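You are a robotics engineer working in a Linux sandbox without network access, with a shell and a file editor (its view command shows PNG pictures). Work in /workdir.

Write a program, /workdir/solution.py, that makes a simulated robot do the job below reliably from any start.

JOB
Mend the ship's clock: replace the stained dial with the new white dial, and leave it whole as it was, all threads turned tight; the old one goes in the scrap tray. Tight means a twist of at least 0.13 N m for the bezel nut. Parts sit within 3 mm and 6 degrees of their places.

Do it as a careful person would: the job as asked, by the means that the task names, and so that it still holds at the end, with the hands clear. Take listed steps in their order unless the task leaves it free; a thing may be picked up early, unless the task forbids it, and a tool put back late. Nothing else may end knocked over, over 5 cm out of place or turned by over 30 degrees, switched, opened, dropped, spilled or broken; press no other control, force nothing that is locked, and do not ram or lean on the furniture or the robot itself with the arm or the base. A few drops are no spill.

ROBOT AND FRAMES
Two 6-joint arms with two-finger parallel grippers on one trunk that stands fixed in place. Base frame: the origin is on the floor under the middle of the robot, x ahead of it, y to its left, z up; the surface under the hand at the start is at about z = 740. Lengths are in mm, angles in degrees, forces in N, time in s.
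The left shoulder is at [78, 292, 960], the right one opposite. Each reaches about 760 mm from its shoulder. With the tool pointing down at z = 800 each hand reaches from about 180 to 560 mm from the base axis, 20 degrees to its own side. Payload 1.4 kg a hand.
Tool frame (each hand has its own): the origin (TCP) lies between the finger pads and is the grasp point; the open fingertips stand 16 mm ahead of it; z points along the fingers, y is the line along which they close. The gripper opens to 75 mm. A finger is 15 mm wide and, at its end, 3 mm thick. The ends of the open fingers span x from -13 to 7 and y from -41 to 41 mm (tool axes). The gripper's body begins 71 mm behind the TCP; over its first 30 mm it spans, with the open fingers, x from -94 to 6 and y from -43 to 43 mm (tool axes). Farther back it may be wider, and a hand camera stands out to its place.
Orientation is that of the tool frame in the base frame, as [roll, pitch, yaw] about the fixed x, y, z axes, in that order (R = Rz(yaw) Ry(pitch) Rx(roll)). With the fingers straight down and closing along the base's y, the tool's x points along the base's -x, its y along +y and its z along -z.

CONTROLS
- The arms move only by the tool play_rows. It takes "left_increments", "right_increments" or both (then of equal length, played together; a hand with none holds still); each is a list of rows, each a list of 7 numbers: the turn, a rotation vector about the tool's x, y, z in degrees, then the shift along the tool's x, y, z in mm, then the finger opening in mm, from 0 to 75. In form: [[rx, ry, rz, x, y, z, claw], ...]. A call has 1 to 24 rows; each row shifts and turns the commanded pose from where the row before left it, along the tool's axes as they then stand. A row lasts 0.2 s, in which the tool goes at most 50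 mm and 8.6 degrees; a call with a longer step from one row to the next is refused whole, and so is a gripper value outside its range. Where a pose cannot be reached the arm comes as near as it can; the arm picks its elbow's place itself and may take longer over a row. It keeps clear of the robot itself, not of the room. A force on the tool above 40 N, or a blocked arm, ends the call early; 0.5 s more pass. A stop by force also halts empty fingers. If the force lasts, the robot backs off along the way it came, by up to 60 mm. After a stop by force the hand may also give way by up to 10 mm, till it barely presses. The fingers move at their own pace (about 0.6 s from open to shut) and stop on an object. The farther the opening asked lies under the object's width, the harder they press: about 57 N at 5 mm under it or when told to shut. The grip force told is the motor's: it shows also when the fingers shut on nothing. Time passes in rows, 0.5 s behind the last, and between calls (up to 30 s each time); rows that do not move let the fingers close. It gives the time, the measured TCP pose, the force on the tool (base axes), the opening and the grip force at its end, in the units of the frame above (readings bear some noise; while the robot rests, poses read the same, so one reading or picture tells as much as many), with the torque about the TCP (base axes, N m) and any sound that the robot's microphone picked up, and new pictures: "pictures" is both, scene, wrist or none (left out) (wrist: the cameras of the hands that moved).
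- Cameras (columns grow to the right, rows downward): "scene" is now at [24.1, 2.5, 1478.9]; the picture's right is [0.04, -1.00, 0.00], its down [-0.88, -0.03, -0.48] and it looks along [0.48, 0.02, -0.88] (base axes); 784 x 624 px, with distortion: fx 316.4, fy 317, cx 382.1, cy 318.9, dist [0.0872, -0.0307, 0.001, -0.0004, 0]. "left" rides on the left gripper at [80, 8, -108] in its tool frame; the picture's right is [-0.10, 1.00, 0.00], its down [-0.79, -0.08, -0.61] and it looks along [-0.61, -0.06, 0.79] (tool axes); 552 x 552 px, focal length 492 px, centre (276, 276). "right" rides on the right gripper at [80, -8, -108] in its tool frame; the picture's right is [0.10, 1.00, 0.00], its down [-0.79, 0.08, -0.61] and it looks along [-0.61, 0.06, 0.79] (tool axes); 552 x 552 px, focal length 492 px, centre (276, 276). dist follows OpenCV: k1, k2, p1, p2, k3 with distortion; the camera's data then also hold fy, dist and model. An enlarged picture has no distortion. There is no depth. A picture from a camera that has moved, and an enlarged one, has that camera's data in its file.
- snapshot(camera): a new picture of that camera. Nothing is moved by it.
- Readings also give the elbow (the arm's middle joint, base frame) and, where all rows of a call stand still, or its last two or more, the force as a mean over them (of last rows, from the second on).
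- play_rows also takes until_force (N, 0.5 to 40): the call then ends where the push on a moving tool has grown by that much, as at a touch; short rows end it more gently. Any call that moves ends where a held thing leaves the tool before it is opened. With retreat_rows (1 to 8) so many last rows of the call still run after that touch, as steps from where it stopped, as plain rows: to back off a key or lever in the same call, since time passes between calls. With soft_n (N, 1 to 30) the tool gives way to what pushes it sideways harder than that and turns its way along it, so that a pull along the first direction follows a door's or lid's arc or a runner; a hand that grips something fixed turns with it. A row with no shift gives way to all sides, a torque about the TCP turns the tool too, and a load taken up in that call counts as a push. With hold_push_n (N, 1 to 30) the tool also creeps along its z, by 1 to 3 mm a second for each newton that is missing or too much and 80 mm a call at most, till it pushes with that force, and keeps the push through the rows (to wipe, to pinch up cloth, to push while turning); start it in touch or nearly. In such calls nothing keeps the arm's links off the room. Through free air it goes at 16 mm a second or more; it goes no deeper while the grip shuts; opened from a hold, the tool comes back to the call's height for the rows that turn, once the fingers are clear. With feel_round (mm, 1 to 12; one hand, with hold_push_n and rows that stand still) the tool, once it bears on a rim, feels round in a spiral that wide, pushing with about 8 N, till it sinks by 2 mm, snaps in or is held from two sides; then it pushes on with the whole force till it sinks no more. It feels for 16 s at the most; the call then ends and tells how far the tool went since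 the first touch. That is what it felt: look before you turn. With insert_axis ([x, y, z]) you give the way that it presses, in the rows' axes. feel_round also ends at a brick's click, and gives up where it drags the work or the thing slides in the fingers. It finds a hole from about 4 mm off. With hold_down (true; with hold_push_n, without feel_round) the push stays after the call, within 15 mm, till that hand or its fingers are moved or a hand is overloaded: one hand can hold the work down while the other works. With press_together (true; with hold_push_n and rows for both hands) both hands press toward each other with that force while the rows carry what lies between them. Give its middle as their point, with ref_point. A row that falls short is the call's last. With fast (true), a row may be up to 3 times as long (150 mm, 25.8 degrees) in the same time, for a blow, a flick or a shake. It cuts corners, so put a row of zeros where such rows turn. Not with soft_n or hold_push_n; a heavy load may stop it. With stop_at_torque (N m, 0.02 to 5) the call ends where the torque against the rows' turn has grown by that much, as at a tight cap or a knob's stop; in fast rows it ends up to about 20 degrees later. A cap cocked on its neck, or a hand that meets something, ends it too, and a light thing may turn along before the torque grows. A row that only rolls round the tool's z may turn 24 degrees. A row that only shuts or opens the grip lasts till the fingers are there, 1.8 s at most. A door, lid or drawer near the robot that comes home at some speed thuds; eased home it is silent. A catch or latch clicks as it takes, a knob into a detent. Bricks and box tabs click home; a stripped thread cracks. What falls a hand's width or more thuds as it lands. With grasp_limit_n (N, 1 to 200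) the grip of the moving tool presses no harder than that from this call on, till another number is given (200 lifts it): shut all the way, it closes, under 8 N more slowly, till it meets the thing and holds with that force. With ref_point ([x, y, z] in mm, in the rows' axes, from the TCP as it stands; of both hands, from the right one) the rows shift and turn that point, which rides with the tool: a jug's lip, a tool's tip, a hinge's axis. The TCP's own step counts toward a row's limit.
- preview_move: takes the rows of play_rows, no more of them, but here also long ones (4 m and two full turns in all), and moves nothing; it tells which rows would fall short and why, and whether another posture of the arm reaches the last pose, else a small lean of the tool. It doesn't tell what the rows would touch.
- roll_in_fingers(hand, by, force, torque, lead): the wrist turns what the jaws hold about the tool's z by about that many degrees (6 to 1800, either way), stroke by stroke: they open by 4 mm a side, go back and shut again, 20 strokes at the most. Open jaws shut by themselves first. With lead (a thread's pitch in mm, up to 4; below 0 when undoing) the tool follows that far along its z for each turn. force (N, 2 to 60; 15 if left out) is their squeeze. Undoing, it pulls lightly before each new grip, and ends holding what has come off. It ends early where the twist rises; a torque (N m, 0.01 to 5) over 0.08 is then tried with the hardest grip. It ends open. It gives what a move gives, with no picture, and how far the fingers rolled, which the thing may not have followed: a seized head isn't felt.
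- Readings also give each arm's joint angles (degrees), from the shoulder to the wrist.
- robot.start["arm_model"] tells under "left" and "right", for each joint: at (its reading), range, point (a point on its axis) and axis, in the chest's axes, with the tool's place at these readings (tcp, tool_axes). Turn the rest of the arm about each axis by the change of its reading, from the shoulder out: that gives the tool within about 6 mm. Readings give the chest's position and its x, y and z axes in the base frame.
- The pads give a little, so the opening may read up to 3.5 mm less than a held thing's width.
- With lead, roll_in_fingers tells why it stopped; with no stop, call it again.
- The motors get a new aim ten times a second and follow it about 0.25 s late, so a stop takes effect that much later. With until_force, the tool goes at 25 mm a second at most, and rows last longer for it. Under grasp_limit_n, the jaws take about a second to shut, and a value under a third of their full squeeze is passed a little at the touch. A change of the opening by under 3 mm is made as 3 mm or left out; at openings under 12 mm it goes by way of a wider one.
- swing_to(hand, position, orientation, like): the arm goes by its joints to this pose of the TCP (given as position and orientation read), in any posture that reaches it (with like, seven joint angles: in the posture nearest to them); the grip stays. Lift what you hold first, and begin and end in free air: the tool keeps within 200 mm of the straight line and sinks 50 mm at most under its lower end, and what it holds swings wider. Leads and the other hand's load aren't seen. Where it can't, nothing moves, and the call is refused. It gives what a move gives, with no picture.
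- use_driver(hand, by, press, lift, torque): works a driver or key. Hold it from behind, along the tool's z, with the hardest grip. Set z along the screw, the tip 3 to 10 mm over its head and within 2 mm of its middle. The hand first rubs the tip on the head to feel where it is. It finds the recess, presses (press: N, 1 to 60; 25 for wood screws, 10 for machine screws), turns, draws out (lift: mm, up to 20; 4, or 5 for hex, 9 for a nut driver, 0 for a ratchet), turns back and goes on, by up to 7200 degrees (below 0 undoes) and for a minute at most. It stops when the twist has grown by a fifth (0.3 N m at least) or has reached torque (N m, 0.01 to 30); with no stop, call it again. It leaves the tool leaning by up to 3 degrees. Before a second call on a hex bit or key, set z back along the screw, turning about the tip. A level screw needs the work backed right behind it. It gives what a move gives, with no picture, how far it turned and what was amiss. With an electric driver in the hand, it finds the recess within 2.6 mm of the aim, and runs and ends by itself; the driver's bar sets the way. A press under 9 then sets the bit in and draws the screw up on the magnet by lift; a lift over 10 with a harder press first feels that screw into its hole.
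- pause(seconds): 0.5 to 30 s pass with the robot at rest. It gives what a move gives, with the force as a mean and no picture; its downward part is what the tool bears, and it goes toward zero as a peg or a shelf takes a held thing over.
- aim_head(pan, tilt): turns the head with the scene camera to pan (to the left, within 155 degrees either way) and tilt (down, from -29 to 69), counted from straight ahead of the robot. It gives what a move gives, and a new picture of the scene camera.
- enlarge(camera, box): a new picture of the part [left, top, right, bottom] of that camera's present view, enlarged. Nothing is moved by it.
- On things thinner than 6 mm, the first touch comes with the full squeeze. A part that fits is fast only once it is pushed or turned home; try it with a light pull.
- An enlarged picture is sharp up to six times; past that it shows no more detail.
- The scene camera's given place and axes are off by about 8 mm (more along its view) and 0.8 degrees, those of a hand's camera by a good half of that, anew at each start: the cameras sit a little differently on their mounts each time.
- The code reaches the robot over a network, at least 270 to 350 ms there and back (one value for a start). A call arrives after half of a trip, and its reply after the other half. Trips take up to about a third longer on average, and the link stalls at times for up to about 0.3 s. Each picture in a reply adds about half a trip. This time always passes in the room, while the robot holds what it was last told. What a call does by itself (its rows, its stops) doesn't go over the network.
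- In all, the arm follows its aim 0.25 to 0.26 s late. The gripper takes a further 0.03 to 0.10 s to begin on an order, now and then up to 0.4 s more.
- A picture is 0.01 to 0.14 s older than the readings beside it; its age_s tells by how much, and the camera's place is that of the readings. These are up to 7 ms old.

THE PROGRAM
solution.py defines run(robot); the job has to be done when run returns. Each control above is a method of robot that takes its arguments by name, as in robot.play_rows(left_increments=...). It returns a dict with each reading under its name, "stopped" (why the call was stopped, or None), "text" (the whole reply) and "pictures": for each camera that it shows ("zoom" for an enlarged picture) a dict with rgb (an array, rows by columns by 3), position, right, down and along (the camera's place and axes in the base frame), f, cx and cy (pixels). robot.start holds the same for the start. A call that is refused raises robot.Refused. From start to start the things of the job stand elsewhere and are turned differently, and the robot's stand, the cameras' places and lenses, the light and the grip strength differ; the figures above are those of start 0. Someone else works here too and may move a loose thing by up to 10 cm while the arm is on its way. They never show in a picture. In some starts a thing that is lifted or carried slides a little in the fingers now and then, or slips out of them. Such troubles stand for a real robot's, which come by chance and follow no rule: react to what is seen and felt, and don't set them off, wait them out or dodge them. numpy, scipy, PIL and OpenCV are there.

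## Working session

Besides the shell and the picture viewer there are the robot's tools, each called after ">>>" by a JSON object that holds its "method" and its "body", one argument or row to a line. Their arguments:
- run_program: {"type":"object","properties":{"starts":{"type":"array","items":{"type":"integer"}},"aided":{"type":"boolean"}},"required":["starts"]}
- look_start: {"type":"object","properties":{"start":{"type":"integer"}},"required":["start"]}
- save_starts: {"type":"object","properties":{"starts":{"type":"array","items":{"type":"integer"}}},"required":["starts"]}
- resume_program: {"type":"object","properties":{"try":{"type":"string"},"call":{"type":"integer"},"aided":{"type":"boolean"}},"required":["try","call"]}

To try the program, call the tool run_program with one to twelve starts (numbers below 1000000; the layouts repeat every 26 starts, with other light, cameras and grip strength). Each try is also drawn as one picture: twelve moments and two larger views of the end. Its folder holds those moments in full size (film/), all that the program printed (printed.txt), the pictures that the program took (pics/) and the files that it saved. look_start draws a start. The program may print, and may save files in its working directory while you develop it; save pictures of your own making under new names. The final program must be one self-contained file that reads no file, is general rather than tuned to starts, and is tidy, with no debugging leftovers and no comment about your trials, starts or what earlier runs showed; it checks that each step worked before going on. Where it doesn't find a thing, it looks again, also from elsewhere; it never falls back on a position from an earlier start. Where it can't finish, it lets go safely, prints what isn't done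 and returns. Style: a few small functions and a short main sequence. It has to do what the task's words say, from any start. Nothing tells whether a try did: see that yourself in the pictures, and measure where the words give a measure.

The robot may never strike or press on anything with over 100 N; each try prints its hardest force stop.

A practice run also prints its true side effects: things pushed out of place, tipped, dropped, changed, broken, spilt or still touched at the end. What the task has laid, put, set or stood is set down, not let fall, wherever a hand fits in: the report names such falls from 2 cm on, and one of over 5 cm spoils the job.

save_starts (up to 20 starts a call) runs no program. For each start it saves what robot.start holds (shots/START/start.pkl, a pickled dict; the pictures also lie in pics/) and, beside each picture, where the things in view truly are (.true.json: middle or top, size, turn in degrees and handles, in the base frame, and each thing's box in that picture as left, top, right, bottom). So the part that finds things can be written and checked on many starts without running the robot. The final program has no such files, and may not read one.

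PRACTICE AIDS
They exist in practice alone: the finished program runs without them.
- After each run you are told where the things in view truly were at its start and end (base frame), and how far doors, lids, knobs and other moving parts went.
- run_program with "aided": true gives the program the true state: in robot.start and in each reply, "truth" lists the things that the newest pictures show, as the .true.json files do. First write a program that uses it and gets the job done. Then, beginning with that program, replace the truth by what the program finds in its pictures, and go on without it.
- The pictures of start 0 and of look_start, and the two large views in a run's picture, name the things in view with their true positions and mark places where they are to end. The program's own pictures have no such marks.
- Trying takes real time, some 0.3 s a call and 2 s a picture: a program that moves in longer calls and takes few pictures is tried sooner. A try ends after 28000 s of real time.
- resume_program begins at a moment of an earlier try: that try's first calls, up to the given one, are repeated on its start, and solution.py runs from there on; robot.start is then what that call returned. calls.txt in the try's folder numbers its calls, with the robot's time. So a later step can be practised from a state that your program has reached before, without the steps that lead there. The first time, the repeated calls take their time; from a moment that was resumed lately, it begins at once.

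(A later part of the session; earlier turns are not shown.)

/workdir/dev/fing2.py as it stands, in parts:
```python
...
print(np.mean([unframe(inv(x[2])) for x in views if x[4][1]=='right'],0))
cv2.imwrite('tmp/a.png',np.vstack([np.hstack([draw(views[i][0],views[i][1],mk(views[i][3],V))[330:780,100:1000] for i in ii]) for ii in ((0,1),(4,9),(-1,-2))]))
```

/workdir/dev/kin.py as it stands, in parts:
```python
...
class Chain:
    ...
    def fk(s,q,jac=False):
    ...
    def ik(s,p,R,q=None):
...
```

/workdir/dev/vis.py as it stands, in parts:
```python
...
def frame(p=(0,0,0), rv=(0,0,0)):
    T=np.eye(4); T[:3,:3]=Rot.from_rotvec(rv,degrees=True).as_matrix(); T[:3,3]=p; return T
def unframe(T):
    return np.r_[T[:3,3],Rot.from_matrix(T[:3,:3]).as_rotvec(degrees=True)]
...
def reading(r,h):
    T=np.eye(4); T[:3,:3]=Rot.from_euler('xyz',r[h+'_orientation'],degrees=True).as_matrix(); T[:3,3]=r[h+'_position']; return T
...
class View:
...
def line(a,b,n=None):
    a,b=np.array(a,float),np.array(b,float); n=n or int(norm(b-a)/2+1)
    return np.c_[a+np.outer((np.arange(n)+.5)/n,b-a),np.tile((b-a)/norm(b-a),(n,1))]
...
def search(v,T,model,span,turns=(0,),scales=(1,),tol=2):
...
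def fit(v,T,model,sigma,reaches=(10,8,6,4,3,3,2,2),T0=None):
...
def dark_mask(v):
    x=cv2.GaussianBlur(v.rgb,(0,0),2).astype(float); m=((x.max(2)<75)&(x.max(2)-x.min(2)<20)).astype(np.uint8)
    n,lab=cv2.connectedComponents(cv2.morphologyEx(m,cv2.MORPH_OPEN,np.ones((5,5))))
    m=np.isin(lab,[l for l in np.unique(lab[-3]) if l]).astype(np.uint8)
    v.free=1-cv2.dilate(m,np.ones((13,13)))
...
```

>>> {"method": "run_program", "body": {
  "starts": [4,15,23],
  "aided": true
}}

```text
start 4: the program ran to its end; ended at 124 s after 58 calls; force stops 0; side effects: none; picture: runs/009_start4/film.png
truly, at the start (base frame, mm): clock case middle [324.0, -9.0, 783.0], turned -130.0 degrees; white dial middle [431.0, 179.0, 745.0], turned -179.0 degrees; glazed bezel middle [313.0, 0.0, 800.0], turned -130.0 degrees; hour hand middle [330.0, -3.0, 792.0], turned -130.0 degrees; minute hand middle [317.0, -22.0, 800.0], turned -130.0 degrees; bezel nut middle [308.0, -76.0, 822.0], turned -130.0 degrees; bezel nut middle [387.0, 18.0, 822.0], turned -130.0 degrees; bezel nut middle [266.0, 40.0, 822.0], turned -130.0 degrees; stained dial middle [322.0, -7.0, 789.0], turned -130.0 degrees; scrap tray top [480.0, -232.0, 744.0], turned -90.0 degrees; scrap tray middle [480.0, -232.0, 748.0], turned -90.0 degrees
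truly, at the end (base frame, mm): clock case middle [324.0, -9.0, 783.0], turned -130.0 degrees; white dial middle [431.0, 179.0, 745.0], turned -179.0 degrees; glazed bezel middle [313.0, 0.0, 800.0], turned -130.0 degrees; hour hand middle [330.0, -3.0, 792.0], turned -130.0 degrees; minute hand middle [317.0, -22.0, 800.0], turned -130.0 degrees; bezel nut middle [308.0, -76.0, 822.0], turned -130.0 degrees; bezel nut middle [387.0, 18.0, 822.0], turned -130.0 degrees; bezel nut middle [266.0, 40.0, 822.0], turned -130.0 degrees; stained dial middle [322.0, -7.0, 789.0], turned -130.0 degrees; scrap tray top [480.0, -232.0, 744.0], turned -90.0 degrees; steel clamp nut middle [280.0, 472.0, 747.0], turned -90.0 degrees; red lock knob middle [338.0, 472.0, 746.0], turned -90.0 degrees; rest saddle middle [417.0, 474.0, 759.0], turned -90.0 degrees; scrap tray middle [480.0, -232.0, 748.0], turned -90.0 degrees; tail runner middle [350.0, 582.0, 766.0], turned -90.0 degrees; tailstock middle [508.0, 469.0, 780.0], turned -90.0 degrees

start 15: the program ran to its end; ended at 121 s after 58 calls; force stops 0; side effects: none; picture: runs/009_start15/film.png
truly, at the start (base frame, mm): clock case middle [321.0, 9.0, 783.0], turned -76.0 degrees; white dial middle [488.0, 315.0, 745.0], turned -94.0 degrees; glazed bezel middle [306.0, 6.0, 800.0], turned -76.0 degrees; hour hand middle [319.0, 18.0, 792.0], turned -76.0 degrees; minute hand middle [326.0, -4.0, 800.0], turned -76.0 degrees; bezel nut middle [365.0, -43.0, 822.0], turned -76.0 degrees; bezel nut middle [335.0, 76.0, 822.0], turned -76.0 degrees; bezel nut middle [247.0, -9.0, 822.0], turned -76.0 degrees; stained dial middle [317.0, 8.0, 789.0], turned -76.0 degrees; scrap tray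 top [430.0, -232.0, 744.0], turned -90.0 degrees; scrap tray middle [430.0, -232.0, 748.0], turned -90.0 degrees; ship clock leaflet middle [643.0, -110.0, 873.0], turned -93.0 degrees; red lock knob middle [288.0, 472.0, 746.0], turned -90.0 degrees; steel clamp nut middle [230.0, 472.0, 747.0], turned -90.0 degrees; rest saddle middle [367.0, 474.0, 759.0], turned -90.0 degrees
truly, at the end (base frame, mm): clock case middle [321.0, 9.0, 783.0], turned -76.0 degrees; white dial middle [488.0, 315.0, 745.0], turned -94.0 degrees; glazed bezel middle [306.0, 6.0, 800.0], turned -76.0 degrees; hour hand middle [319.0, 18.0, 792.0], turned -76.0 degrees; minute hand middle [326.0, -4.0, 800.0], turned -76.0 degrees; bezel nut middle [365.0, -43.0, 822.0], turned -76.0 degrees; bezel nut middle [335.0, 76.0, 822.0], turned -76.0 degrees; bezel nut middle [247.0, -9.0, 822.0], turned -76.0 degrees; stained dial middle [317.0, 8.0, 789.0], turned -76.0 degrees; scrap tray top [430.0, -232.0, 744.0], turned -90.0 degrees; red lock knob middle [288.0, 472.0, 746.0], turned -90.0 degrees; steel clamp nut middle [230.0, 472.0, 747.0], turned -90.0 degrees; rest saddle middle [367.0, 474.0, 759.0], turned -90.0 degrees; scrap tray middle [430.0, -232.0, 748.0], turned -90.0 degrees; tailstock middle [458.0, 469.0, 780.0], turned -90.0 degrees; tail runner middle [300.0, 582.0, 766.0], turned -90.0 degrees

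start 23: the program ran to its end; ended at 121 s after 58 calls; force stops 0; side effects: none; picture: runs/009_start23/film.png
truly, at the start (base frame, mm): clock case middle [353.0, 31.0, 783.0], turned -122.0 degrees; white dial middle [440.0, 262.0, 745.0], turned 176.0 degrees; glazed bezel middle [340.0, 39.0, 800.0], turned -122.0 degrees; hour hand middle [358.0, 39.0, 792.0], turned -122.0 degrees; minute hand middle [347.0, 18.0, 800.0], turned -122.0 degrees; bezel nut middle [346.0, -37.0, 822.0], turned -122.0 degrees; bezel nut middle [411.0, 67.0, 822.0], turned -122.0 degrees; bezel nut middle [288.0, 72.0, 822.0], turned -122.0 degrees; stained dial middle [350.0, 33.0, 789.0], turned -122.0 degrees; scrap tray top [480.0, -182.0, 744.0], turned -90.0 degrees; scrap tray middle [480.0, -182.0, 748.0], turned -90.0 degrees; ship clock leaflet middle [708.0, 44.0, 873.0], turned -87.0 degrees
truly, at the end (base frame, mm): clock case middle [353.0, 31.0, 783.0], turned -122.0 degrees; white dial middle [440.0, 262.0, 745.0], turned 176.0 degrees; glazed bezel middle [340.0, 39.0, 800.0], turned -122.0 degrees; hour hand middle [358.0, 39.0, 792.0], turned -122.0 degrees; minute hand middle [347.0, 18.0, 800.0], turned -122.0 degrees; bezel nut middle [346.0, -37.0, 822.0], turned -122.0 degrees; bezel nut middle [411.0, 67.0, 822.0], turned -122.0 degrees; bezel nut middle [288.0, 72.0, 822.0], turned -122.0 degrees; stained dial middle [350.0, 33.0, 789.0], turned -122.0 degrees; scrap tray top [480.0, -182.0, 744.0], turned -90.0 degrees; steel clamp nut middle [280.0, 522.0, 747.0], turned -90.0 degrees; red lock knob middle [338.0, 522.0, 746.0], turned -90.0 degrees; rest saddle middle [417.0, 524.0, 759.0], turned -90.0 degrees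; scrap tray middle [480.0, -182.0, 748.0], turned -90.0 degrees; tail runner middle [350.0, 632.0, 766.0], turned -90.0 degrees; tailstock middle [508.0, 519.0, 780.0], turned -90.0 degrees
```

```bash
cd /workdir; cat > dev/fingm.py <<'E'
from vis import *
FV=np.array([(6.85,2.26,16.1),(6.7,7.4,-11.55),(6.5,16.55,-32.85),(4.7,.13,15.7),(-4.4,.18,15.7),(-16.7,.14,1.95),(-26.4,.72,-9),(5.96,.08,15.5),(6.4,2.3,16.07)])
FSEG=[(0,1,14),(1,2,14),(3,4,6),(4,5,8),(5,6,14),(7,8,4)]
def fingers(w):
    E=np.vstack([line(FV[a],FV[b],n) for a,b,n in FSEG]); E[:,1]+=w/2
    return lambda eye:(np.vstack([E,E*[1,-1,1,1,-1,1]]),[])
def mount(r,h):
    v=View(r['pictures'][h]); T0=inv(v.T)@reading(r,h); m=fingers(r[h+'_width'])
    sc,T=search(v,T0,m,40,(0,),np.arange(.88,1.13,.03),2)
    T,q,_=fit(v,T,m,[8]*3+[.4]*3,(6,4,3,3,2),T0)
    return T,q
E
cat > dev/kin1.py <<'E'
import sys; sys.path.insert(0,'dev')
from fingm import *
from kin import Chain
import geo1
G=geo1.G; G.update({'fl_r': 70.22, 'fl_z': 3.76, 'ear_r': 11.1, 'eye_y': 82.71, 'eye_r': 10, 'eye_h': 5.03, 'bz_r': 59.88, 'bz_z': 74.65, 'bi_r': 53.38, 'bi_z': 74.79, 'seam_r': 60.05, 'seam_z': 45.21, 'post_r': 4.04, 'nut_r': 9.91, 'nut_z': 88.72, 'nh_r': 2.38, 'nh_z': 89.0, 'di_r': 47.99, 'di_z': 55.46, 'dj_r': 44.92, 'dj_z': 54.72, 'hub_r': 5.87, 'hub_z': 63.38})
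model=geo1.model
out=[]
for run in ('009_start4','009_start15','009_start23'):
    st,log=pickle.load(open(f'runs/{run}/log.pkl','rb'))
    c=np.mean([x['centre'] for x in st['truth'] if x['name']=='bezel nut'],0)
    C=frame((c[0],c[1],740),(0,0,st['truth'][0]['yaw']))
    for h in('left','right'):
        rs=[r for n,k,r in log if h in r['pictures']]; ch=Chain(st['arm_model'][h])
        Ms=[mount(r,h)[0] for r in rs[:6]]; U=np.array([unframe(inv(m)) for m in Ms]); print(run,h,U.mean(0),U.std(0))
        M=inv(frame(np.median(U,0)[:3],np.median(U,0)[3:])); dq=np.zeros(6)
        for i,r in enumerate(rs):
            v=View(r['pictures'][h]); dark_mask(v); q=np.array(r[h+'_joint angles'])[[0,1,3,4,5,6]]
            q,_=ch.ik(reading(r,h)[:3,3],reading(r,h)[:3,:3],q)
            T=M@inv(ch.fk(q+dq))@C
            if i==0:
                sc,T=search(v,T,model,75,(-6,-3,0,3,6),(.94,.97,1,1.03,1.06),3); best=(0,)
                for a in(-4,0,4):
                    for b in(-4,0,4):
                        P=frame((0,0,60)); x=fit(v,T@P@frame(rv=(a,b,0))@inv(P),model,[20]*3+[5]*3,(10,8,6,4,3,2))
                        if x[1]>best[0]: best=(x[1],x[0])
                qq,T=best
            else:
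                sc,T=search(v,T,model,24,(0,),(.98,1,1.02),2); T,qq,_=fit(v,T,model,[20]*3+[5]*3,(6,5,4,3,2,2))
            Tt=C@inv(T)@M; qt,_=ch.ik(Tt[:3,3],Tt[:3,:3],q); dq=qt-q
            print('%.2f'%qq,q.round(0),dq,Tt[:3,3]-r[h+'_position'])
            out.append((run,h,q,dq,qq,T,M,r['pictures'][h]))
pickle.dump(out,open('tmp/kin1.pkl','wb'))
E
time python3 dev/kin1.py > tmp/kin1.txt; head -66 tmp/kin1.txt
```

```text
009_start4 left [  76.45    5.55 -108.45  -28.36  -31.4    91.71] [0.08 0.1  0.12 0.04 0.06 0.02]
0.89 [49. 22. 94. 64. 90. -0.] [ 1.56 -1.47  1.98 -3.18  0.91  0.92] [-2.4  -7.89 -1.45]
0.88 [50. 34. 87. 59. 90.  0.] [ 1.29 -1.22  1.87 -3.06  0.87  0.66] [-1.85 -7.52 -1.35]
0.87 [ 46.  26.  89.  65.  90. -54.] [ 1.66 -1.61  2.26 -3.33  0.66  0.59] [-3.12 -9.33 -0.2 ]
0.87 [ 50.  33.  88.  59.  90. -49.] [ 1.26 -1.34  2.18 -3.41  0.62  0.5 ] [-2.17 -8.04 -0.95]
0.87 [  45.   32.   80.   68.   90. -105.] [ 1.48 -1.77  2.69 -3.54  0.5   0.52] [-3.77 -9.42  1.27]
0.83 [ 51.  32.  89.  58.  90. -99.] [ 1.46 -1.38  2.09 -3.25  0.82  0.52] [-3.23 -8.83  1.57]
0.87 [50. 23. 94. 64. 90.  0.] [ 1.89 -1.45  1.98 -3.24  0.94  0.9 ] [-3.74 -9.14 -1.64]
0.88 [50. 35. 86. 60. 90.  0.] [ 1.56 -1.2   1.87 -3.08  0.89  0.76] [-3.27 -8.7  -1.43]
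0.87 [53. 26. 89. 64. 90. 54.] [ 1.47 -0.93  1.38 -2.76  0.95  0.7 ] [-2.59 -8.07 -1.47]
0.89 [49. 33. 88. 59. 90. 49.] [ 1.47 -1.23  1.91 -3.    0.95  0.67] [-3.21 -7.53 -1.25]
0.77 [ 55.  32.  80.  68.  90. 105.] [ 1.26 -0.86  1.48 -2.71  0.83  0.47] [-3.09 -7.53 -0.64]
0.86 [49. 32. 90. 58. 90. 99.] [ 1.45 -1.39  2.14 -3.17  0.81  0.47] [-4.1  -7.35  0.17]
0.88 [50. 22. 94. 63. 90.  0.] [ 1.53 -1.5   1.99 -3.2   0.89  0.94] [-2.38 -7.89 -1.3 ]
0.88 [50. 34. 87. 59. 90.  0.] [ 1.51 -1.2   1.91 -3.06  0.83  0.74] [-3.22 -8.34 -1.53]
0.87 [49. 34. 87. 59. 90. -0.] [ 1.26 -1.16  1.9  -3.1   0.84  0.57] [-1.71 -7.37 -1.77]
0.89 [50. 34. 87. 59. 90.  0.] [ 1.53 -1.14  1.79 -3.03  0.85  0.77] [-3.06 -8.83 -1.37]
0.89 [49. 34. 87. 59. 90. -0.] [ 1.22 -1.15  1.79 -3.07  0.8   0.32] [-1.15 -7.57 -1.34]
0.87 [50. 35. 86. 60. 90.  0.] [ 1.56 -1.1   1.82 -3.06  0.82  0.7 ] [-3.25 -8.84 -1.87]
0.87 [50. 34. 87. 59. 90.  0.] [ 1.49 -1.2   1.86 -3.09  0.77  0.4 ] [-2.85 -8.49 -1.42]
0.89 [50. 35. 87. 59. 90.  0.] [ 1.45 -1.11  1.78 -3.05  0.82  0.68] [-2.59 -8.49 -1.67]
0.79 [ 49.   1. 134.  25.  90.   0.] [ 2.17 -1.61  1.38 -2.28  1.69  1.42] [-3.03 -7.28  2.98]
009_start4 right [  81.67   -7.17 -103.67  -30.3   -27.71   81.07] [0.11 0.13 0.16 0.07 0.04 0.07]
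0.79 [48. 20. 98. 63. 90. -0.] [ 1.   -0.8   0.85 -1.54  1.25  1.65] [-0.48  4.11 -0.08]
0.81 [48. 32. 90. 58. 90. -0.] [ 0.86 -0.76  1.   -1.7   1.19  1.54] [-0.45  4.17 -0.23]
0.86 [52. 23. 92. 64. 90. 54.] [ 0.82 -0.79  0.92 -1.65  1.04  1.51] [-0.09  4.25 -0.39]
0.88 [48. 31. 91. 58. 90. 49.] [ 0.95 -0.8   1.03 -1.63  1.03  1.46] [-1.05  4.58 -0.3 ]
0.82 [ 54.  30.  83.  67.  90. 105.] [ 0.75 -0.9   1.19 -1.74  1.01  1.48] [-0.04  3.58  0.44]
0.84 [ 48.  30.  92.  57.  90. 100.] [ 0.99 -0.94  1.26 -1.81  1.07  1.41] [-1.09  4.2   0.32]
0.79 [48. 20. 97. 63. 90.  0.] [ 1.07 -0.73  0.79 -1.54  1.28  1.71] [-0.61  4.57 -0.14]
0.83 [48. 32. 90. 58. 90.  0.] [ 0.94 -0.84  1.09 -1.77  1.18  1.63] [-0.93  4.48 -0.09]
0.81 [ 44.  23.  93.  64.  90. -54.] [ 1.19 -1.06  1.34 -1.98  1.01  1.78] [-2.2   5.02  0.62]
0.81 [ 50.  31.  92.  57.  90. -49.] [ 0.96 -0.88  1.18 -1.85  1.27  1.62] [-1.12  3.81  0.84]
0.79 [  44.   30.   83.   67.   90. -105.] [ 1.2  -1.12  1.46 -1.93  1.08  1.57] [-2.39  4.86  2.24]
0.77 [ 49.  30.  93.  57.  90. -99.] [ 1.03 -0.92  1.17 -1.77  1.22  1.69] [-1.43  3.6   2.29]
0.79 [49. 20. 97. 63. 90. -0.] [ 1.35 -0.7   0.8  -1.58  1.24  1.72] [-1.87  5.67 -0.36]
0.81 [49. 32. 91. 58. 90.  0.] [ 1.1  -0.84  1.07 -1.74  1.16  1.55] [-1.73  5.13 -0.02]
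0.82 [48. 32. 90. 58. 90. -0.] [ 0.8  -0.76  1.04 -1.73  1.14  1.56] [-0.36  3.97 -0.41]
0.82 [49. 32. 90. 58. 90.  0.] [ 1.11 -0.78  0.97 -1.67  1.16  1.69] [-1.83  5.38  0.03]
0.81 [49. 33. 90. 58. 90.  0.] [ 1.13 -0.81  1.13 -1.83  1.17  1.56] [-1.87  5.22 -0.5 ]
0.82 [48. 32. 90. 58. 90. -0.] [ 0.8  -0.83  1.08 -1.77  1.16  1.55] [-0.26  4.01 -0.06]
0.82 [48. 32. 90. 58. 90. -0.] [ 0.81 -0.75  0.97 -1.67  1.15  1.58] [-0.35  4.12 -0.12]
0.81 [48. 33. 90. 58. 90. -0.] [ 0.83 -0.7   0.92 -1.64  1.13  1.59] [-0.39  4.27 -0.2 ]
0.81 [ 48.  -0. 136.  24.  90.  -1.] [ 1.28 -0.93  0.57 -1.04  1.49  1.71] [-0.72  3.9   2.39]
009_start15 left [  87.49    7.75 -110.7   -28.31  -31.49   91.81] [0.1  0.08 0.16 0.03 0.03 0.02]
0.89 [49. 19. 98. 63. 90.  0.] [ 2.39 -2.18  2.49 -3.85  1.83  0.77] [-3.01 -9.25 -0.36]
0.88 [49. 31. 91. 58. 90.  0.] [ 2.36 -2.14  2.85 -4.12  1.87  0.71] [ -4.29 -10.04  -0.13]
0.84 [ 45.  23.  93.  64.  90. -54.] [ 2.51 -2.35  2.83 -4.02  1.77  0.74] [ -3.63 -11.05   1.86]
0.82 [ 50.  30.  92.  58.  90. -49.] [ 2.19 -2.03  2.77 -4.09  1.76  0.54] [ -3.4  -10.31   1.22]
0.85 [  44.   29.   84.   67.   90. -105.] [ 2.32 -2.56  3.41 -4.3   1.72  0.66] [ -4.8  -11.37   4.21]
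0.84 [ 50.  29.  94.  56.  90. -99.] [ 2.37 -2.26  3.04 -4.28  1.95  0.75] [ -4.85 -10.98   4.14]
0.88 [49. 19. 98. 62. 90. -0.] [ 2.52 -2.15  2.44 -3.79  1.82  0.66] [-3.57 -9.67 -0.26]
0.87 [49. 31. 91. 58. 90.  0.] [ 2.41 -2.18  2.99 -4.25  1.91  0.66] [-4.54 -9.97 -0.51]
0.86 [53. 22. 94. 63. 90. 54.] [ 2.45 -2.1   2.61 -4.05  2.12  0.89] [-4.54 -8.93 -0.98]
0.86 [48. 31. 92. 57. 90. 49.] [ 2.29 -2.27  3.09 -4.39  1.88  0.37] [-4.55 -9.03 -0.55]
0.85 [ 54.  29.  85.  66.  90. 105.] [ 2.23 -2.1   2.88 -4.21  1.95  0.66] [-5.86 -9.26  0.88]
0.87 [48. 29. 94. 57. 90. 99.] [ 2.34 -2.36  3.18 -4.35  1.99  0.63] [-5.84 -9.    1.27]
0.87 [49. 20. 98. 62. 90.  0.] [ 2.45 -2.13  2.44 -3.83  1.92  0.98] [-3.09 -9.56 -0.39]
0.88 [49. 31. 92. 58. 90.  0.] [ 2.22 -2.09  2.78 -4.08  1.92  0.66] [-3.35 -9.32 -0.27]
0.87 [49. 32. 91. 58. 90. -0.] [ 2.13 -2.03  2.77 -4.14  1.89  0.62] [-2.8  -9.32 -0.52]
0.87 [49. 31. 92. 57. 90.  0.] [ 2.44 -2.1   2.82 -4.12  1.92  0.73] [ -4.47 -10.28  -0.26]
0.87 [49. 31. 91. 57. 90. -0.] [ 2.13 -2.09  2.8  -4.09  1.88  0.61] [-2.99 -9.09 -0.17]
0.87 [49. 32. 91. 58. 90.  0.] [ 2.44 -2.01  2.77 -4.12  1.92  0.72] [ -4.41 -10.49  -0.58]
0.88 [49. 31. 91. 58. 90.  0.] [ 2.38 -2.09  2.81 -4.12  1.9   0.64] [ -4.18 -10.16  -0.23]
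0.88 [49. 32. 91. 57. 90.  0.] [ 2.4  -2.04  2.84 -4.16  1.9   0.63] [ -4.31 -10.14  -0.73]
0.82 [ 49.  -1. 137.  24.  90.  -0.] [ 2.93 -2.69  2.04 -2.86  2.38  0.8 ] [-3.24 -7.81  4.92]
real	0m39.013s
user	0m38.152s
sys	0m1.121s
```

```bash
cd /workdir; df -h . | tail -1; mkdir -p src; cat > src/a_geom.py <<'E'
"""Mend the ship's clock: take it apart, change the dial and build it up again.

The arms' readings are off by millimetres and degrees, so every part is found by fitting its
outline to a hand camera's picture, and each such fit also corrects the joint angles of that arm.
Poses are 4 x 4 matrices in the base frame; lengths are in mm, angles in degrees.
"""
import cv2
import numpy as np
from numpy.linalg import inv, norm
from scipy.spatial.transform import Rotation

TABLE = 740.0
TIP = 16.0  # the fingertips stand this far ahead of the TCP


class Trouble(Exception):
    """A step has not worked."""


# ---------------------------------------------------------------- poses

def frame(shift=(0, 0, 0), turn=(0, 0, 0)):
    T = np.eye(4)
    T[:3, :3] = cv2.Rodrigues(np.radians(np.array(turn, float)))[0]
    T[:3, 3] = shift
    return T


def unframe(T):
    return np.r_[T[:3, 3], Rotation.from_matrix(T[:3, :3]).as_rotvec(degrees=True)]


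def flat(x, y, z, yaw=0):
    return frame((x, y, z), (0, 0, yaw))


def up(height):
    return frame((0, 0, height))


def apply(T, points):
    return np.asarray(points) @ T[:3, :3].T + T[:3, 3]


def bearing(vector):
    return np.degrees(np.arctan2(vector[1], vector[0]))


def yaw_of(T):
    return bearing(T[:3, 0])


def tilt_of(T):
    return np.degrees(np.arccos(np.clip(T[2, 2], -1, 1)))


def wrap(angle):
    return (angle + 180) % 360 - 180


def polar(radius, angle):
    return radius * np.array([np.cos(np.radians(angle)), np.sin(np.radians(angle))])


def tips_at(point, heading, lean=0):
    """The tool pose with the fingertips at point, the camera facing heading and the fingers leaning that way."""
    return flat(*point, heading) @ frame(turn=(0, 180 - lean, 0)) @ up(-TIP)


def heading_of(tool):
    return bearing(tool[:3, 1]) - 90


E
cat > src/c_vision.py <<'E'
# ---------------------------------------------------------------- fitting outlines to pictures

class View:
    """A picture, its colour gradients and the pixels that no finger covers."""

    def __init__(self, picture):
        self.rgb, self.f = picture['rgb'], picture['f']
        self.centre = np.array([picture['cx'], picture['cy']]) - 0.5
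        self.camera = frame(picture['position'])
        axes = np.array([picture[k] for k in ('right', 'down', 'along')]).T
        self.camera[:3, :3] = Rotation.from_matrix(axes).as_matrix()
        r, g, b = cv2.split(np.log(cv2.GaussianBlur(self.rgb.astype(np.float32), (0, 0), 0.8) + 20))
        self.colour = np.dstack([(r + g + b) / 3, 2 * (r - g), 0.75 * (r + g - 2 * b)])
        self.gx = cv2.Sobel(self.colour, cv2.CV_32F, 1, 0) / 8
        self.gy = cv2.Sobel(self.colour, cv2.CV_32F, 0, 1) / 8
        self.free = np.ones(self.rgb.shape[:2], np.uint8)

    def pixels(self, points):
        return points[..., :2] / np.maximum(points[..., 2:], 1) * self.f + self.centre

    def cover(self, points, margin):
        """Mark the hull of these points (camera frame) as hidden."""
        hull = cv2.convexHull(np.clip(self.pixels(points), -8000, 8000).round().astype(np.int32))
        cv2.fillConvexPoly(self.free, hull, 0)
        cv2.polylines(self.free, [hull], True, 0, 2 * margin + 1)

    def shows(self, uv):
        height, width = self.free.shape
        col, row = np.clip(uv, 0, [width - 1, height - 1]).astype(int).T
        return (uv > 3).all(1) & (uv < [width - 4, height - 4]).all(1) & (self.free[row, col] > 0)

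    def project(self, T, edges):
        """The pixels of edge points, and the edges' normals in the picture."""
        points = apply(T, edges[:, :3])
        uv = self.pixels(points)
        along = self.pixels(points + 0.1 * edges[:, 3:] @ T[:3, :3].T) - uv
        return uv, along[:, ::-1] * [-1, 1] / (norm(along, axis=1)[:, None] + 1e-9)

    def match(self, uv, normals, reach):
        """How far along each normal the best edge lies, and how clear it is."""
        steps = np.arange(-2 * reach, 2 * reach + 1) / 2
        slope = 0
        for side in (-1.5, 0, 1.5):
            at = (uv + side * normals[:, ::-1] * [1, -1])[:, None] + normals[:, None] * steps[:, None]
            gx, gy = (cv2.remap(g, at.astype(np.float32), None, cv2.INTER_LINEAR) for g in (self.gx, self.gy))
            slope = slope + (gx * normals[:, None, :1] + gy * normals[:, None, 1:]) / 3
        g = norm(slope, axis=2)
        peak = np.pad((g[:, 1:-1] >= g[:, 2:]) & (g[:, 1:-1] > g[:, :-2]), ((0, 0), (1, 1)))
        k = np.argmax(peak * g / (g + 0.08) * np.exp(-0.5 * (steps / (0.6 * reach)) ** 2), 1).clip(1, len(steps) - 2)
        i = np.arange(len(k))
        a, b, c = g[i, k - 1], g[i, k], g[i, k + 1]
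        offset = steps[k] + 0.25 * np.clip((a - c) / np.minimum(a - 2 * b + c, -1e-6), -1, 1)
        return offset, peak[i, k] * b ** 2 / (b ** 2 + 0.03 ** 2)


def search(view, shape, guesses, span):
    """Slide each guessed pose (camera frame) over the picture by up to span mm; returns them, best first."""
    depth = apply(guesses[0], shape.middle)[2]
    span = span * view.f / depth
    step = int(np.clip(span / 25 + 1.5, 2, 5))
    total = np.sqrt((view.gx ** 2 + view.gy ** 2).sum(2)) + 1e-6
    maps = []
    for cos, sin in polar(1, np.arange(8) * 22.5).T.astype(np.float32):
        g = norm(view.gx * cos + view.gy * sin, axis=2)
        m = cv2.dilate((g / total) ** 6 * g / (g + 0.04), np.ones((2 * step - 1,) * 2))
        maps.append(np.pad(np.where(view.free, cv2.GaussianBlur(m, (0, 0), 0.6 * step), 0.3), 1, constant_values=0.3))
    maps, shifts, found = np.array(maps, np.float32), np.arange(-int(span / step), span / step + 0.1).astype(int) * step, []
    for T in guesses:
        edges = shape.seen(T)
        uv, normals = view.project(T, edges[::len(edges) // 400 + 1])
        way = np.round(bearing(normals.T) / 22.5).astype(int) % 8
        cols, rows = (np.clip(uv[:, [k]].round().astype(int) + 1 + shifts, 0, maps.shape[2 - k] - 1) for k in (0, 1))
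        score = maps[way[:, None, None], rows[:, :, None], cols[:, None, :]].mean(0)
        row, col = np.unravel_index(score.argmax(), score.shape)
        found.append((score.max(), frame(np.array([shifts[col], shifts[row], 0]) * depth / view.f) @ T))
    return [T for _, T in sorted(found, key=lambda item: -item[0])]


def fit(view, shape, pose, sigma, T):
    """From T on, find the x (0 give or take sigma) for which pose(x) lays the shape on the picture's edges.

    Returns the share of the visible outline that has an edge under it, and x.
    """
    x, prior = np.zeros(len(sigma)), np.diag(np.array(sigma, float) ** -2)
    for reach in (0, 0, 8, 6, 4, 3, 2, 2):
        edges = shape.seen(T)
        edges = edges[view.shows(view.project(T, edges)[0])]
        if len(edges) < 12:
            return 0.0, x
        uv, normals = view.project(T, edges)
        offset, weight = view.match(uv, normals, reach) if reach else (0, np.ones(len(uv)))
        here, *moved = (((view.pixels(apply(pose(x + d), edges[:, :3])) - uv) * normals).sum(1)
                        for d in np.vstack([0 * x, 1e-3 * np.eye(len(x))]))
        J, step = (np.array(moved) - here).T / 1e-3, 0 * x
        for _ in range(6):
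            miss = offset - here - J @ step
            w = weight / (1 + (miss / (0.2 * reach + 0.2)) ** 2) ** 2 / 3 if reach else weight
            step = np.linalg.solve(J.T @ (J * w[:, None]) + prior, J.T @ (w * (offset - here)) - prior @ x)
        x = x + step
        T = pose(x)
    return float(np.mean(weight * (abs(miss) < 1.3))), x


def locate(view, shape, pose, sigma, span, variants=((),), tries=1):
    """Search and fit. Each variant is an x to begin the search with; the best few are fitted."""
    guesses = [pose(np.pad(np.array(x, float), (0, len(sigma) - len(x)))) for x in variants]
    return max((fit(view, shape, pose, sigma, T) for T in search(view, shape, guesses, span)[:tries]),
               key=lambda result: result[0])


E
cat > src/b_shapes.py <<'E'
# ---------------------------------------------------------------- the parts' shapes

def ring(x, y, radius, z, start=0, sweep=360):
    """Edge points (place and direction) on a level circle."""
    count = int(max(24, 2.5 * radius) * sweep / 360 + 1)
    cos, sin = polar(1, start + sweep * (np.arange(count) + 0.5) / count)
    return np.c_[x + radius * cos, y + radius * sin, np.full(count, z), -sin, cos, 0 * cos]


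def path(*corners, gap=2.0):
    """Edge points on straight lines from corner to corner."""
    pieces = []
    for a, b in zip(np.array(corners, float), np.array(corners[1:], float)):
        count = int(norm(b - a) / gap + 1)
        pieces.append(np.c_[a + np.outer((np.arange(count) + 0.5) / count, b - a), np.tile((b - a) / norm(b - a), (count, 1))])
    return np.vstack(pieces)


class Shape:
    """Edges, upright cylinders (x, y, radius, low, high) whose sides show, and tubes (with a bore) that hide edges."""

    def __init__(self, edges, sides=(), tubes=()):
        self.edges, self.sides, self.tubes = np.vstack(edges), list(sides), list(tubes)
        self.middle = self.edges[:, :3].mean(0)

    def __add__(self, other):
        return Shape([self.edges, other.edges], self.sides + other.sides, self.tubes + other.tubes)

    def raised(self, z):
        return Shape([self.edges + [0, 0, z, 0, 0, 0]], [np.add(s, [0, 0, 0, z, z]) for s in self.sides],
                     [np.add(t, [0, 0, 0, z, z, 0]) for t in self.tubes])

    def seen(self, T):
        """The edge points that a camera sees, if T is the shape's pose in its frame."""
        eye, edges = inv(T)[:3, 3], [self.edges]
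        for x, y, radius, low, high in self.sides:
            away = eye[:2] - (x, y)
            for sign in (-1, 1):
                foot = polar(radius, bearing(away) + sign * np.degrees(np.arccos(min(1, radius / norm(away))))) + (x, y)
                edges.append(path((*foot, low), (*foot, high), gap=np.clip((high - low) / 8, 0.7, 3)))
        edges = np.vstack(edges)
        rays = eye - edges[:, :3]
        rays = edges[:, None, :3] + (rays / norm(rays, axis=1)[:, None])[:, None] * np.r_[0:16:0.8, 16:110:2.5][:, None]
        hidden = np.zeros(len(edges), bool)
        for x, y, radius, low, high, bore in self.tubes:
            off = (rays[..., 0] - x) ** 2 + (rays[..., 1] - y) ** 2
            hidden |= ((off < (radius - 0.3) ** 2) & (off >= (bore and bore + 0.3) ** 2)
                       & (rays[..., 2] > low - 0.01) & (rays[..., 2] < high - 0.3)).any(1)
        return edges[~hidden]


def fingers(opening):
    """The outline of both fingers in the tool frame."""
    one = np.vstack([path((6.85, 2.26, 16.1), (6.7, 7.4, -11.55), (6.5, 16.55, -32.85)),
                     path((4.7, 0.13, 15.7), (-4.4, 0.18, 15.7), (-16.7, 0.14, 1.95), (-26.4, 0.72, -9)),
                     path((5.96, 0.08, 15.5), (6.4, 2.3, 16.07), gap=0.6)]) + [0, opening / 2, 0, 0, 0, 0]
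    return Shape([one, one * [1, -1, 1, 1, -1, 1]])


FINGER_HULLS = (np.array([(6.4, 0, 16), (6.9, 2.3, 16.1), (-4.4, 0, 16), (6.7, 7.4, -11.5), (8, 0, -11.5), (-27, 0, -9)]),
                np.array([(6.7, 7.4, -11.5), (8, 0, -11.5), (-27, 0, -9), (6.5, 34, -70), (10, 0, -70), (-72, 0, -70)]))
PALM = np.array([(6, -70, -58), (6, 70, -58), (6, -70, -110), (6, 70, -110)])

# The clock's frame: origin on the table under the arbor, y towards XII.
POST_ANGLES = (30, 150, 270)
POSTS = [polar(71, a) for a in POST_ANGLES]
CASE = Shape([ring(0, 0, 70.2, 3.8, a + 10, 100) for a in POST_ANGLES]
             + [ring(*p, 11.1, 3.8, a - 80, 160) for p, a in zip(POSTS, POST_ANGLES)]
             + [ring(0, 82.7, 10, 3.8, -30, 240), ring(0, 82.7, 5, 3.8)],
             [(0, 0, 60, 10, 43)] + [(*p, 4.05, 8, 68) for p in POSTS],
             [(0, 0, 69.3, 0, 3.5, 0), (0, 0, 59.8, 0, 44, 0)] + [(*p, 4.1, 0, 70, 0) for p in POSTS])
DIAL = Shape([ring(0, 0, 48, 11.3), ring(0, 0, 44.9, 10.8)], [], [(0, 0, 48, 0, 11, 45)])
BEZEL = Shape([ring(0, 0, 59.9, 30.7), ring(0, 0, 53.4, 30.8), ring(0, 0, 60.05, 1.2)], [(0, 0, 60, 2, 30)],
              [(0, 0, 59.8, 0, 30.7, 53.5)] + [(*(k * p), 8.5, 26, 31.5, 0) for p in POSTS for k in (0.88, 1)])
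NUT = Shape([ring(0, 0, 9.9, 12.7), ring(0, 0, 2.4, 13)], [], [(0, 0, 9.7, 0, 12.5, 0)])


def on_post(shape, k, z):
    x, y = POSTS[k]
    return Shape([shape.edges + [x, y, z, 0, 0, 0]], [np.add(s, [x, y, 0, z, z]) for s in shape.sides],
                 [np.add(t, [x, y, 0, z, z, 0]) for t in shape.tubes])


E
cat > src/d_arm.py <<'E'
# ---------------------------------------------------------------- an arm

JOINTS = [0, 1, 3, 4, 5, 6]
PLAY = 0.15  # the first joint trails its motor by up to this angle


class Arm:
    """One arm, moved in true poses: its readings are corrected by joint offsets that come from pictures."""

    def __init__(self, robot, side):
        self.robot, self.side = robot, side
        model, chest = robot.start['arm_model'][side], frame(robot.start['chest position'])
        chest[:3, :3] = np.array(robot.start['chest axes']).T
        self.zero, self.limits = np.array(model['at'])[JOINTS], np.array(model['range'])[JOINTS]
        self.pivots = apply(chest, model['point'])[JOINTS]
        self.axes = np.array([chest[:3, :3] @ model['axis'][j] / norm(model['axis'][j]) for j in JOINTS])
        self.tool = chest @ frame(model['tcp'], Rotation.from_matrix(np.array(model['tool_axes']).T).as_rotvec(degrees=True))
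        self.base = self.pivots[0, :2]
        self.offset, self.lag, self.q, self.claw = np.zeros(6), 0.0, self.zero, 75.0
        self.note(robot.start)
        self.aim = self.read
        self.lens = View(robot.start['pictures'][side])
        self.mount = inv(self.read) @ self.lens.camera

    def forward(self, q, jacobian=False):
        T, axes, pivots = np.eye(4), [], []
        for axis, pivot, angle in zip(self.axes, self.pivots, q - self.zero):
            axes.append(T[:3, :3] @ axis)
            pivots.append(apply(T, pivot))
            T = T @ frame(pivot, axis * angle) @ frame(-pivot)
        T = T @ self.tool
        return (T, np.vstack([np.radians(np.cross(axes, T[:3, 3] - pivots)).T, 4 * np.array(axes).T])) if jacobian else T

    def inverse(self, T, q=None):
        """The joint angles for a pose, and how far they miss it."""
        if q is None:
            out = bearing(T[:2, 3] - self.base)
            q = np.array([out * self.axes[0, 2], 35, 85, 55, 90, 0])
            q[5] = wrap(heading_of(T) - heading_of(self.forward(q))) * np.sign(self.axes[5, 2])
        for _ in range(30):
            now, J = self.forward(q, True)
            miss = np.r_[T[:3, 3] - now[:3, 3], 4 * unframe(T @ inv(now))[3:]]
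            if norm(miss) < 0.01:
                break
            step = np.linalg.solve(J.T @ J + 0.01 * np.eye(6), J.T @ miss)
            q = q + step * min(1, 15 / abs(step).max())
        return q, norm(miss)

    def room(self, T):
        """The least angle that any joint has left at this pose; below 0 it is out of reach."""
        q, miss = self.inverse(T)
        q = q - self.offset
        return -miss if miss > 0.5 else min((q - self.limits[:, 0]).min(), (self.limits[:, 1] - q).min(), q[2] - 28)

    def note(self, reply):
        self.reply, self.width = reply, reply[self.side + '_width']
        turn = Rotation.from_euler('xyz', reply[self.side + '_orientation'], degrees=True)
        self.read = frame(reply[self.side + '_position'], turn.as_rotvec(degrees=True))
        q = self.inverse(self.read, np.array(reply[self.side + '_joint angles'])[JOINTS])[0]
        self.lag, self.q = np.clip(self.lag + self.q[0] - q[0], -PLAY, PLAY), q

    def pose(self, change=0):
        return self.forward(self.q + self.offset + [self.lag, 0, 0, 0, 0, 0] + change)

    def angles_for(self, T):
        """The readings at which the tool will truly be at T."""
        q = self.inverse(T)[0] - self.offset
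        slack = q[0] - self.q[0] - self.lag
        q[0] += np.sign(slack) * PLAY if abs(slack) > 0.03 else -self.lag
        return q

    def play(self, rows, **options):
        for first in range(0, len(rows), 24):
            chunk = [[float(v) for v in row] for row in rows[first:first + 24]]
            self.note(self.robot.play_rows(**{self.side + '_increments': chunk}, **options))
            for row in chunk:
                self.aim = self.aim @ frame(row[3:6], row[:3])
            if self.reply['stopped']:
                self.aim = self.read
                break
        return self.reply

    def rows(self, *stations, speed=40.0, turn=8.0):
        """Rows along straight lines from the present aim through these joint angles."""
        rows, now, q0 = [], self.aim, self.inverse(self.aim, self.q)[0]
        for q1 in stations:
            a, b = now[:3, 3], self.forward(q1)[:3, 3]
            swing = norm(np.diff([unframe(inv(now) @ self.forward(q0 + (q1 - q0) * k / 8))[3:] * 0 for k in range(2)], axis=0))
            swing = sum(norm(unframe(inv(self.forward(q0 + (q1 - q0) * k / 4)) @ self.forward(q0 + (q1 - q0) * (k + 1) / 4))[3:]) for k in range(4))
            count = int(max(norm(b - a) / speed, swing / turn * 1.1)) + 1
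            for k in np.arange(1, count + 1) / count:
                T = self.forward(q0 + (q1 - q0) * k)
                T[:3, 3] = a + (b - a) * k
                step = unframe(inv(now) @ T)
                rows.append([*step[3:], *step[:3], self.claw])
                now = T
            q0 = q1
        return rows

    def still(self, count=1):
        return [[0, 0, 0, 0, 0, 0, self.claw]] * count

    def move(self, *poses, speed=40.0, **options):
        return self.play(self.rows(*map(self.angles_for, poses), speed=speed) + self.still(), **options)

    def grip(self, claw, **options):
        self.claw = claw
        self.play(self.still(2), **options)
        return self.width

    def look(self, point=None, size=0):
        """A new picture; with a point, an enlarged one of size mm around it."""
        if point is None:
            view = View(self.robot.snapshot(camera=self.side)['pictures'][self.side])
        else:
            point, full = apply(inv(self.pose() @ self.mount), point), len(self.lens.rgb)
            side = int(np.clip(size * self.lens.f / point[2], full / 5, full))
            left, top = np.clip(self.lens.pixels(point) - side / 2, 0, full - side).astype(int).tolist()
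            view = View(self.robot.enlarge(camera=self.side, box=[left, top, left + side, top + side])['pictures']['zoom'])
        margin = int(2 + 2 * view.f / self.lens.f)
        for sign in (-1, 1):
            for hull in FINGER_HULLS:
                view.cover(apply(inv(self.mount), (hull + [0, self.width / 2, 0]) * [1, sign, 1]), margin)
        view.cover(apply(inv(self.mount), PALM), margin)
        return view

    def find_mount(self, view):
        """Measure how the camera sits on the hand from the outline of the fingers."""
        view.free[:] = 1
        given = inv(view.camera) @ self.read
        quality, x = locate(view, fingers(self.width), lambda x: frame(x[:3], x[3:]) @ given, [6, 6, 8, 0.4, 0.4, 0.4], 12,
                            [(0, 0, z) for z in range(-16, 17, 4)], 2)
        self.mount = inv(frame(x[:3], x[3:]) @ given)
        return quality

    def sight(self, view, shape, place, loose=(0.3, 0.2), drift=0.3, span=6, variants=((),), tries=1, least=0.6):
        """Fit a thing that lies level near place (give or take loose: mm, degrees), and the joint offsets with it."""
        def moved(x):
            return place @ flat(x[1], x[2], 0, x[0])
        quality, x = locate(view, shape, lambda x: inv(self.pose(x[3:]) @ self.mount) @ moved(x),
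                            [loose[1], loose[0], loose[0]] + [drift] * 6, span, variants, tries)
        if quality < least:
            return None
        self.offset = self.offset + x[3:]
        return moved(x)


E
cat > dev/tail.py <<'E'

# ======== dev harness
import pickle, time, os
np.set_printoptions(precision=2, suppress=True, linewidth=170)
FITS = []
class Rec:
    def __init__(s, robot, replay=None, upto=0):
        s.robot = robot; s.log = []; s.Refused = robot.Refused; s.old = []; s.n = 0
        s.start = robot.start
        if replay:
            s.start, old = pickle.load(open('/workdir/runs/%s/log.pkl' % replay, 'rb'))[:2]
            s.old = old[:upto]
        s.truth = s.start.get('truth'); s.t = 0
    def __getattr__(s, name):
        def f(**k):
            s.n += 1
            if s.n <= len(s.old):
                n0, k0, r0 = s.old[s.n-1]
                assert n0 == name, (s.n, n0, name)
                s.log.append((n0, k0, r0)); r = dict(r0)
                r['pictures'] = {c: dict(p, rgb=cv2.imdecode(p['rgb'], 1)) for c, p in r0['pictures'].items()}
                if s.n == len(s.old): print('---- live from here')
            else:
                r = getattr(s.robot, name)(**k); r0 = dict(r)
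                r0['pictures'] = {c: dict(p, rgb=cv2.imencode('.png', p['rgb'])[1]) for c, p in r['pictures'].items()}
                s.log.append((name, k, r0))
            s.truth = r.get('truth', s.truth); s.t = r.get('time_s', s.t)
            extra = [l for l in r['text'].split('\n') if not l.startswith(('time_s', 'left_', 'right_', 'chest', 'head', 'left joints', 'right joints')) and 'times; it has' not in l and l.strip()]
            if extra: print('   [%d %s]' % (s.n, name), ' | '.join(extra)[:400])
            return r
        return f
    def save(s):
        pickle.dump((s.start, s.log, FITS), open('log.pkl', 'wb'))
    def true(s, *names):
        return [(x['name'], [int(v) for v in x['centre']], int(x['yaw']), x['tilt']) for x in (s.truth or []) if 'centre' in x and any(n in x['name'] for n in names)]
REC = None
_locate = locate
def locate(view, shape, pose, sigma, span, *a, **k):
    q, x = _locate(view, shape, pose, sigma, span, *a, **k)
    T = pose(x); E = shape.seen(T); uv = view.project(T, E)[0]
    FITS.append(dict(n=REC.n, q=q, x=x, T=T, T0=pose(0*x), uv=uv.astype(np.float32), ok=view.shows(uv), free=cv2.imencode('.png', view.free)[1], sigma=sigma, span=span))
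    print('      fit@%d q=%.2f n=%d' % (REC.n, q, view.shows(uv).sum()), x)
    return q, x
def say(*a): print('[%d %.0fs]' % (REC.n, REC.t), *a)
def st(arm, tag=''):
    P = arm.pose(); r = arm.reply; h = arm.side
    say(tag, 'tip', apply(P, (0, 0, TIP)) - (0, 0, TABLE), 'head %.1f' % heading_of(P), 'z', np.degrees(P[:2, 2]), 'aim-read', arm.aim[:3, 3]-arm.read[:3, 3], 'F', r.get(h+'_mean force', r[h+'_force']), 'T', r[h+'_wrist_torque'], 'w', arm.width, r[h+'_grip_force'])
def run(robot):
    global REC
    REC = Rec(robot, *globals().get('REPLAY', ()))
    try: main(REC)
    finally: REC.save()
E
cat > ov.py <<'E'
import sys,pickle,cv2,numpy as np
# ov.py run cols size n1 n2 ... : pictures of calls (with fit overlays); 'a-b' ranges; prefix r = raw
st,log,F=pickle.load(open(f'runs/{sys.argv[1]}/log.pkl','rb')); cols,sz=int(sys.argv[2]),int(sys.argv[3]); ims=[]
for a in sys.argv[4:]:
    raw=a[0]=='r'; a=a.lstrip('r'); ns=range(int(a.split('-')[0]),int(a.split('-')[-1])+1)
    for n in ns:
        if n>len(log): continue
        for c,p in log[n-1][2]['pictures'].items():
            im=cv2.imdecode(p['rgb'],1)[...,::-1].copy(); k=sz/max(im.shape[:2]); im=cv2.resize(im,None,fx=k,fy=k,interpolation=cv2.INTER_AREA if k<1 else cv2.INTER_CUBIC); t=str(n)
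            for j,f in enumerate([f for f in F if f['n']==n and not raw]):
                t+=' q%.2f'%f['q']
                for u,o in zip((f['uv']+.5)*k-.5,f['ok']):
                    if abs(u).max()<3000: cv2.circle(im,tuple(int(x*16) for x in u),14 if o else 8,[(255,0,255),(0,0,255),(255,255,0)][j%3] if o else (128,128,128),-1,cv2.LINE_AA,4)
            c=np.zeros((sz,sz,3),np.uint8); c[:im.shape[0],:im.shape[1]]=im; cv2.putText(c,t,(5,18),0,.55,(0,0,255),2); ims.append(c)
cols=min(cols,len(ims))
while len(ims)%cols: ims.append(ims[0]*0)
cv2.imwrite('tmp/a.png',np.vstack([np.hstack(ims[i:i+cols]) for i in range(0,len(ims),cols)]))
E
cat > dev/x0.py <<'E'
def begin(robot):
    left, right = Arm(robot, 'left'), Arm(robot, 'right')
    T = robot.start['truth']
    c = np.mean([x['centre'] for x in T if x['name'] == 'bezel nut'], 0)
    clock = flat(c[0], c[1], TABLE, T[0]['yaw'])
    right.move(tips_at((280, -330, 960), 0))
    whole = CASE + BEZEL.raised(44) + DIAL.raised(44)
    for k in range(3): whole = whole + on_post(NUT, k, 76)
    a = bearing(c[:2]-left.base)
    left.move(tips_at((*(c[:2]-polar(70, a)), TABLE+150), a))
    v = left.look(); free = v.free.copy(); left.find_mount(v)
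    v = left.look()
    clock = left.sight(v, whole, clock, (1, .5), 2, 35, [(0,0,0,0,0,0,i,j,k) for i in (-3,0,3) for j in (-3,0,3) for k in (-3,3)], 4)
    left.move(tips_at((*(c[:2]-polar(35, a)), TABLE+110), a))
    clock = left.sight(left.look(), whole, clock)
    say(left.offset, unframe(clock))
    return left, right, clock, whole, a
E
cat > dev/x1.py <<'E'
def main(robot):
    arm, right, clock, whole, a = begin(robot)
    k = 2
    p = apply(clock, (*POSTS[k], 79))
    arm.claw = 32
    arm.move(tips_at(p+(0,0,25), a), tips_at(p+(0,0,14), a)); st(arm, 'hover')
    clock = arm.sight(arm.look(), whole, clock); st(arm)
    arm.move(tips_at(p, a), speed=8); st(arm, 'down')
    clock = arm.sight(arm.look(), whole, clock); st(arm)
    for i in range(8):
        arm.note(robot.roll_in_fingers(hand='left', by=-360, force=30, torque=0.5, lead=-1.0)); arm.aim = arm.read; arm.claw = arm.width
        st(arm, 'rolled'); arm.look(); say(robot.true('nut', 'case'))
        if arm.width < 22: break
E
cat > build.sh <<'E'
#!/bin/bash
cat src/[a-y]_*.py dev/tail.py "$@" > solution.py
E
chmod +x build.sh; ./build.sh dev/x0.py dev/x1.py
```

```text
/dev/vda        252G  1.9G   80G   3% /
```

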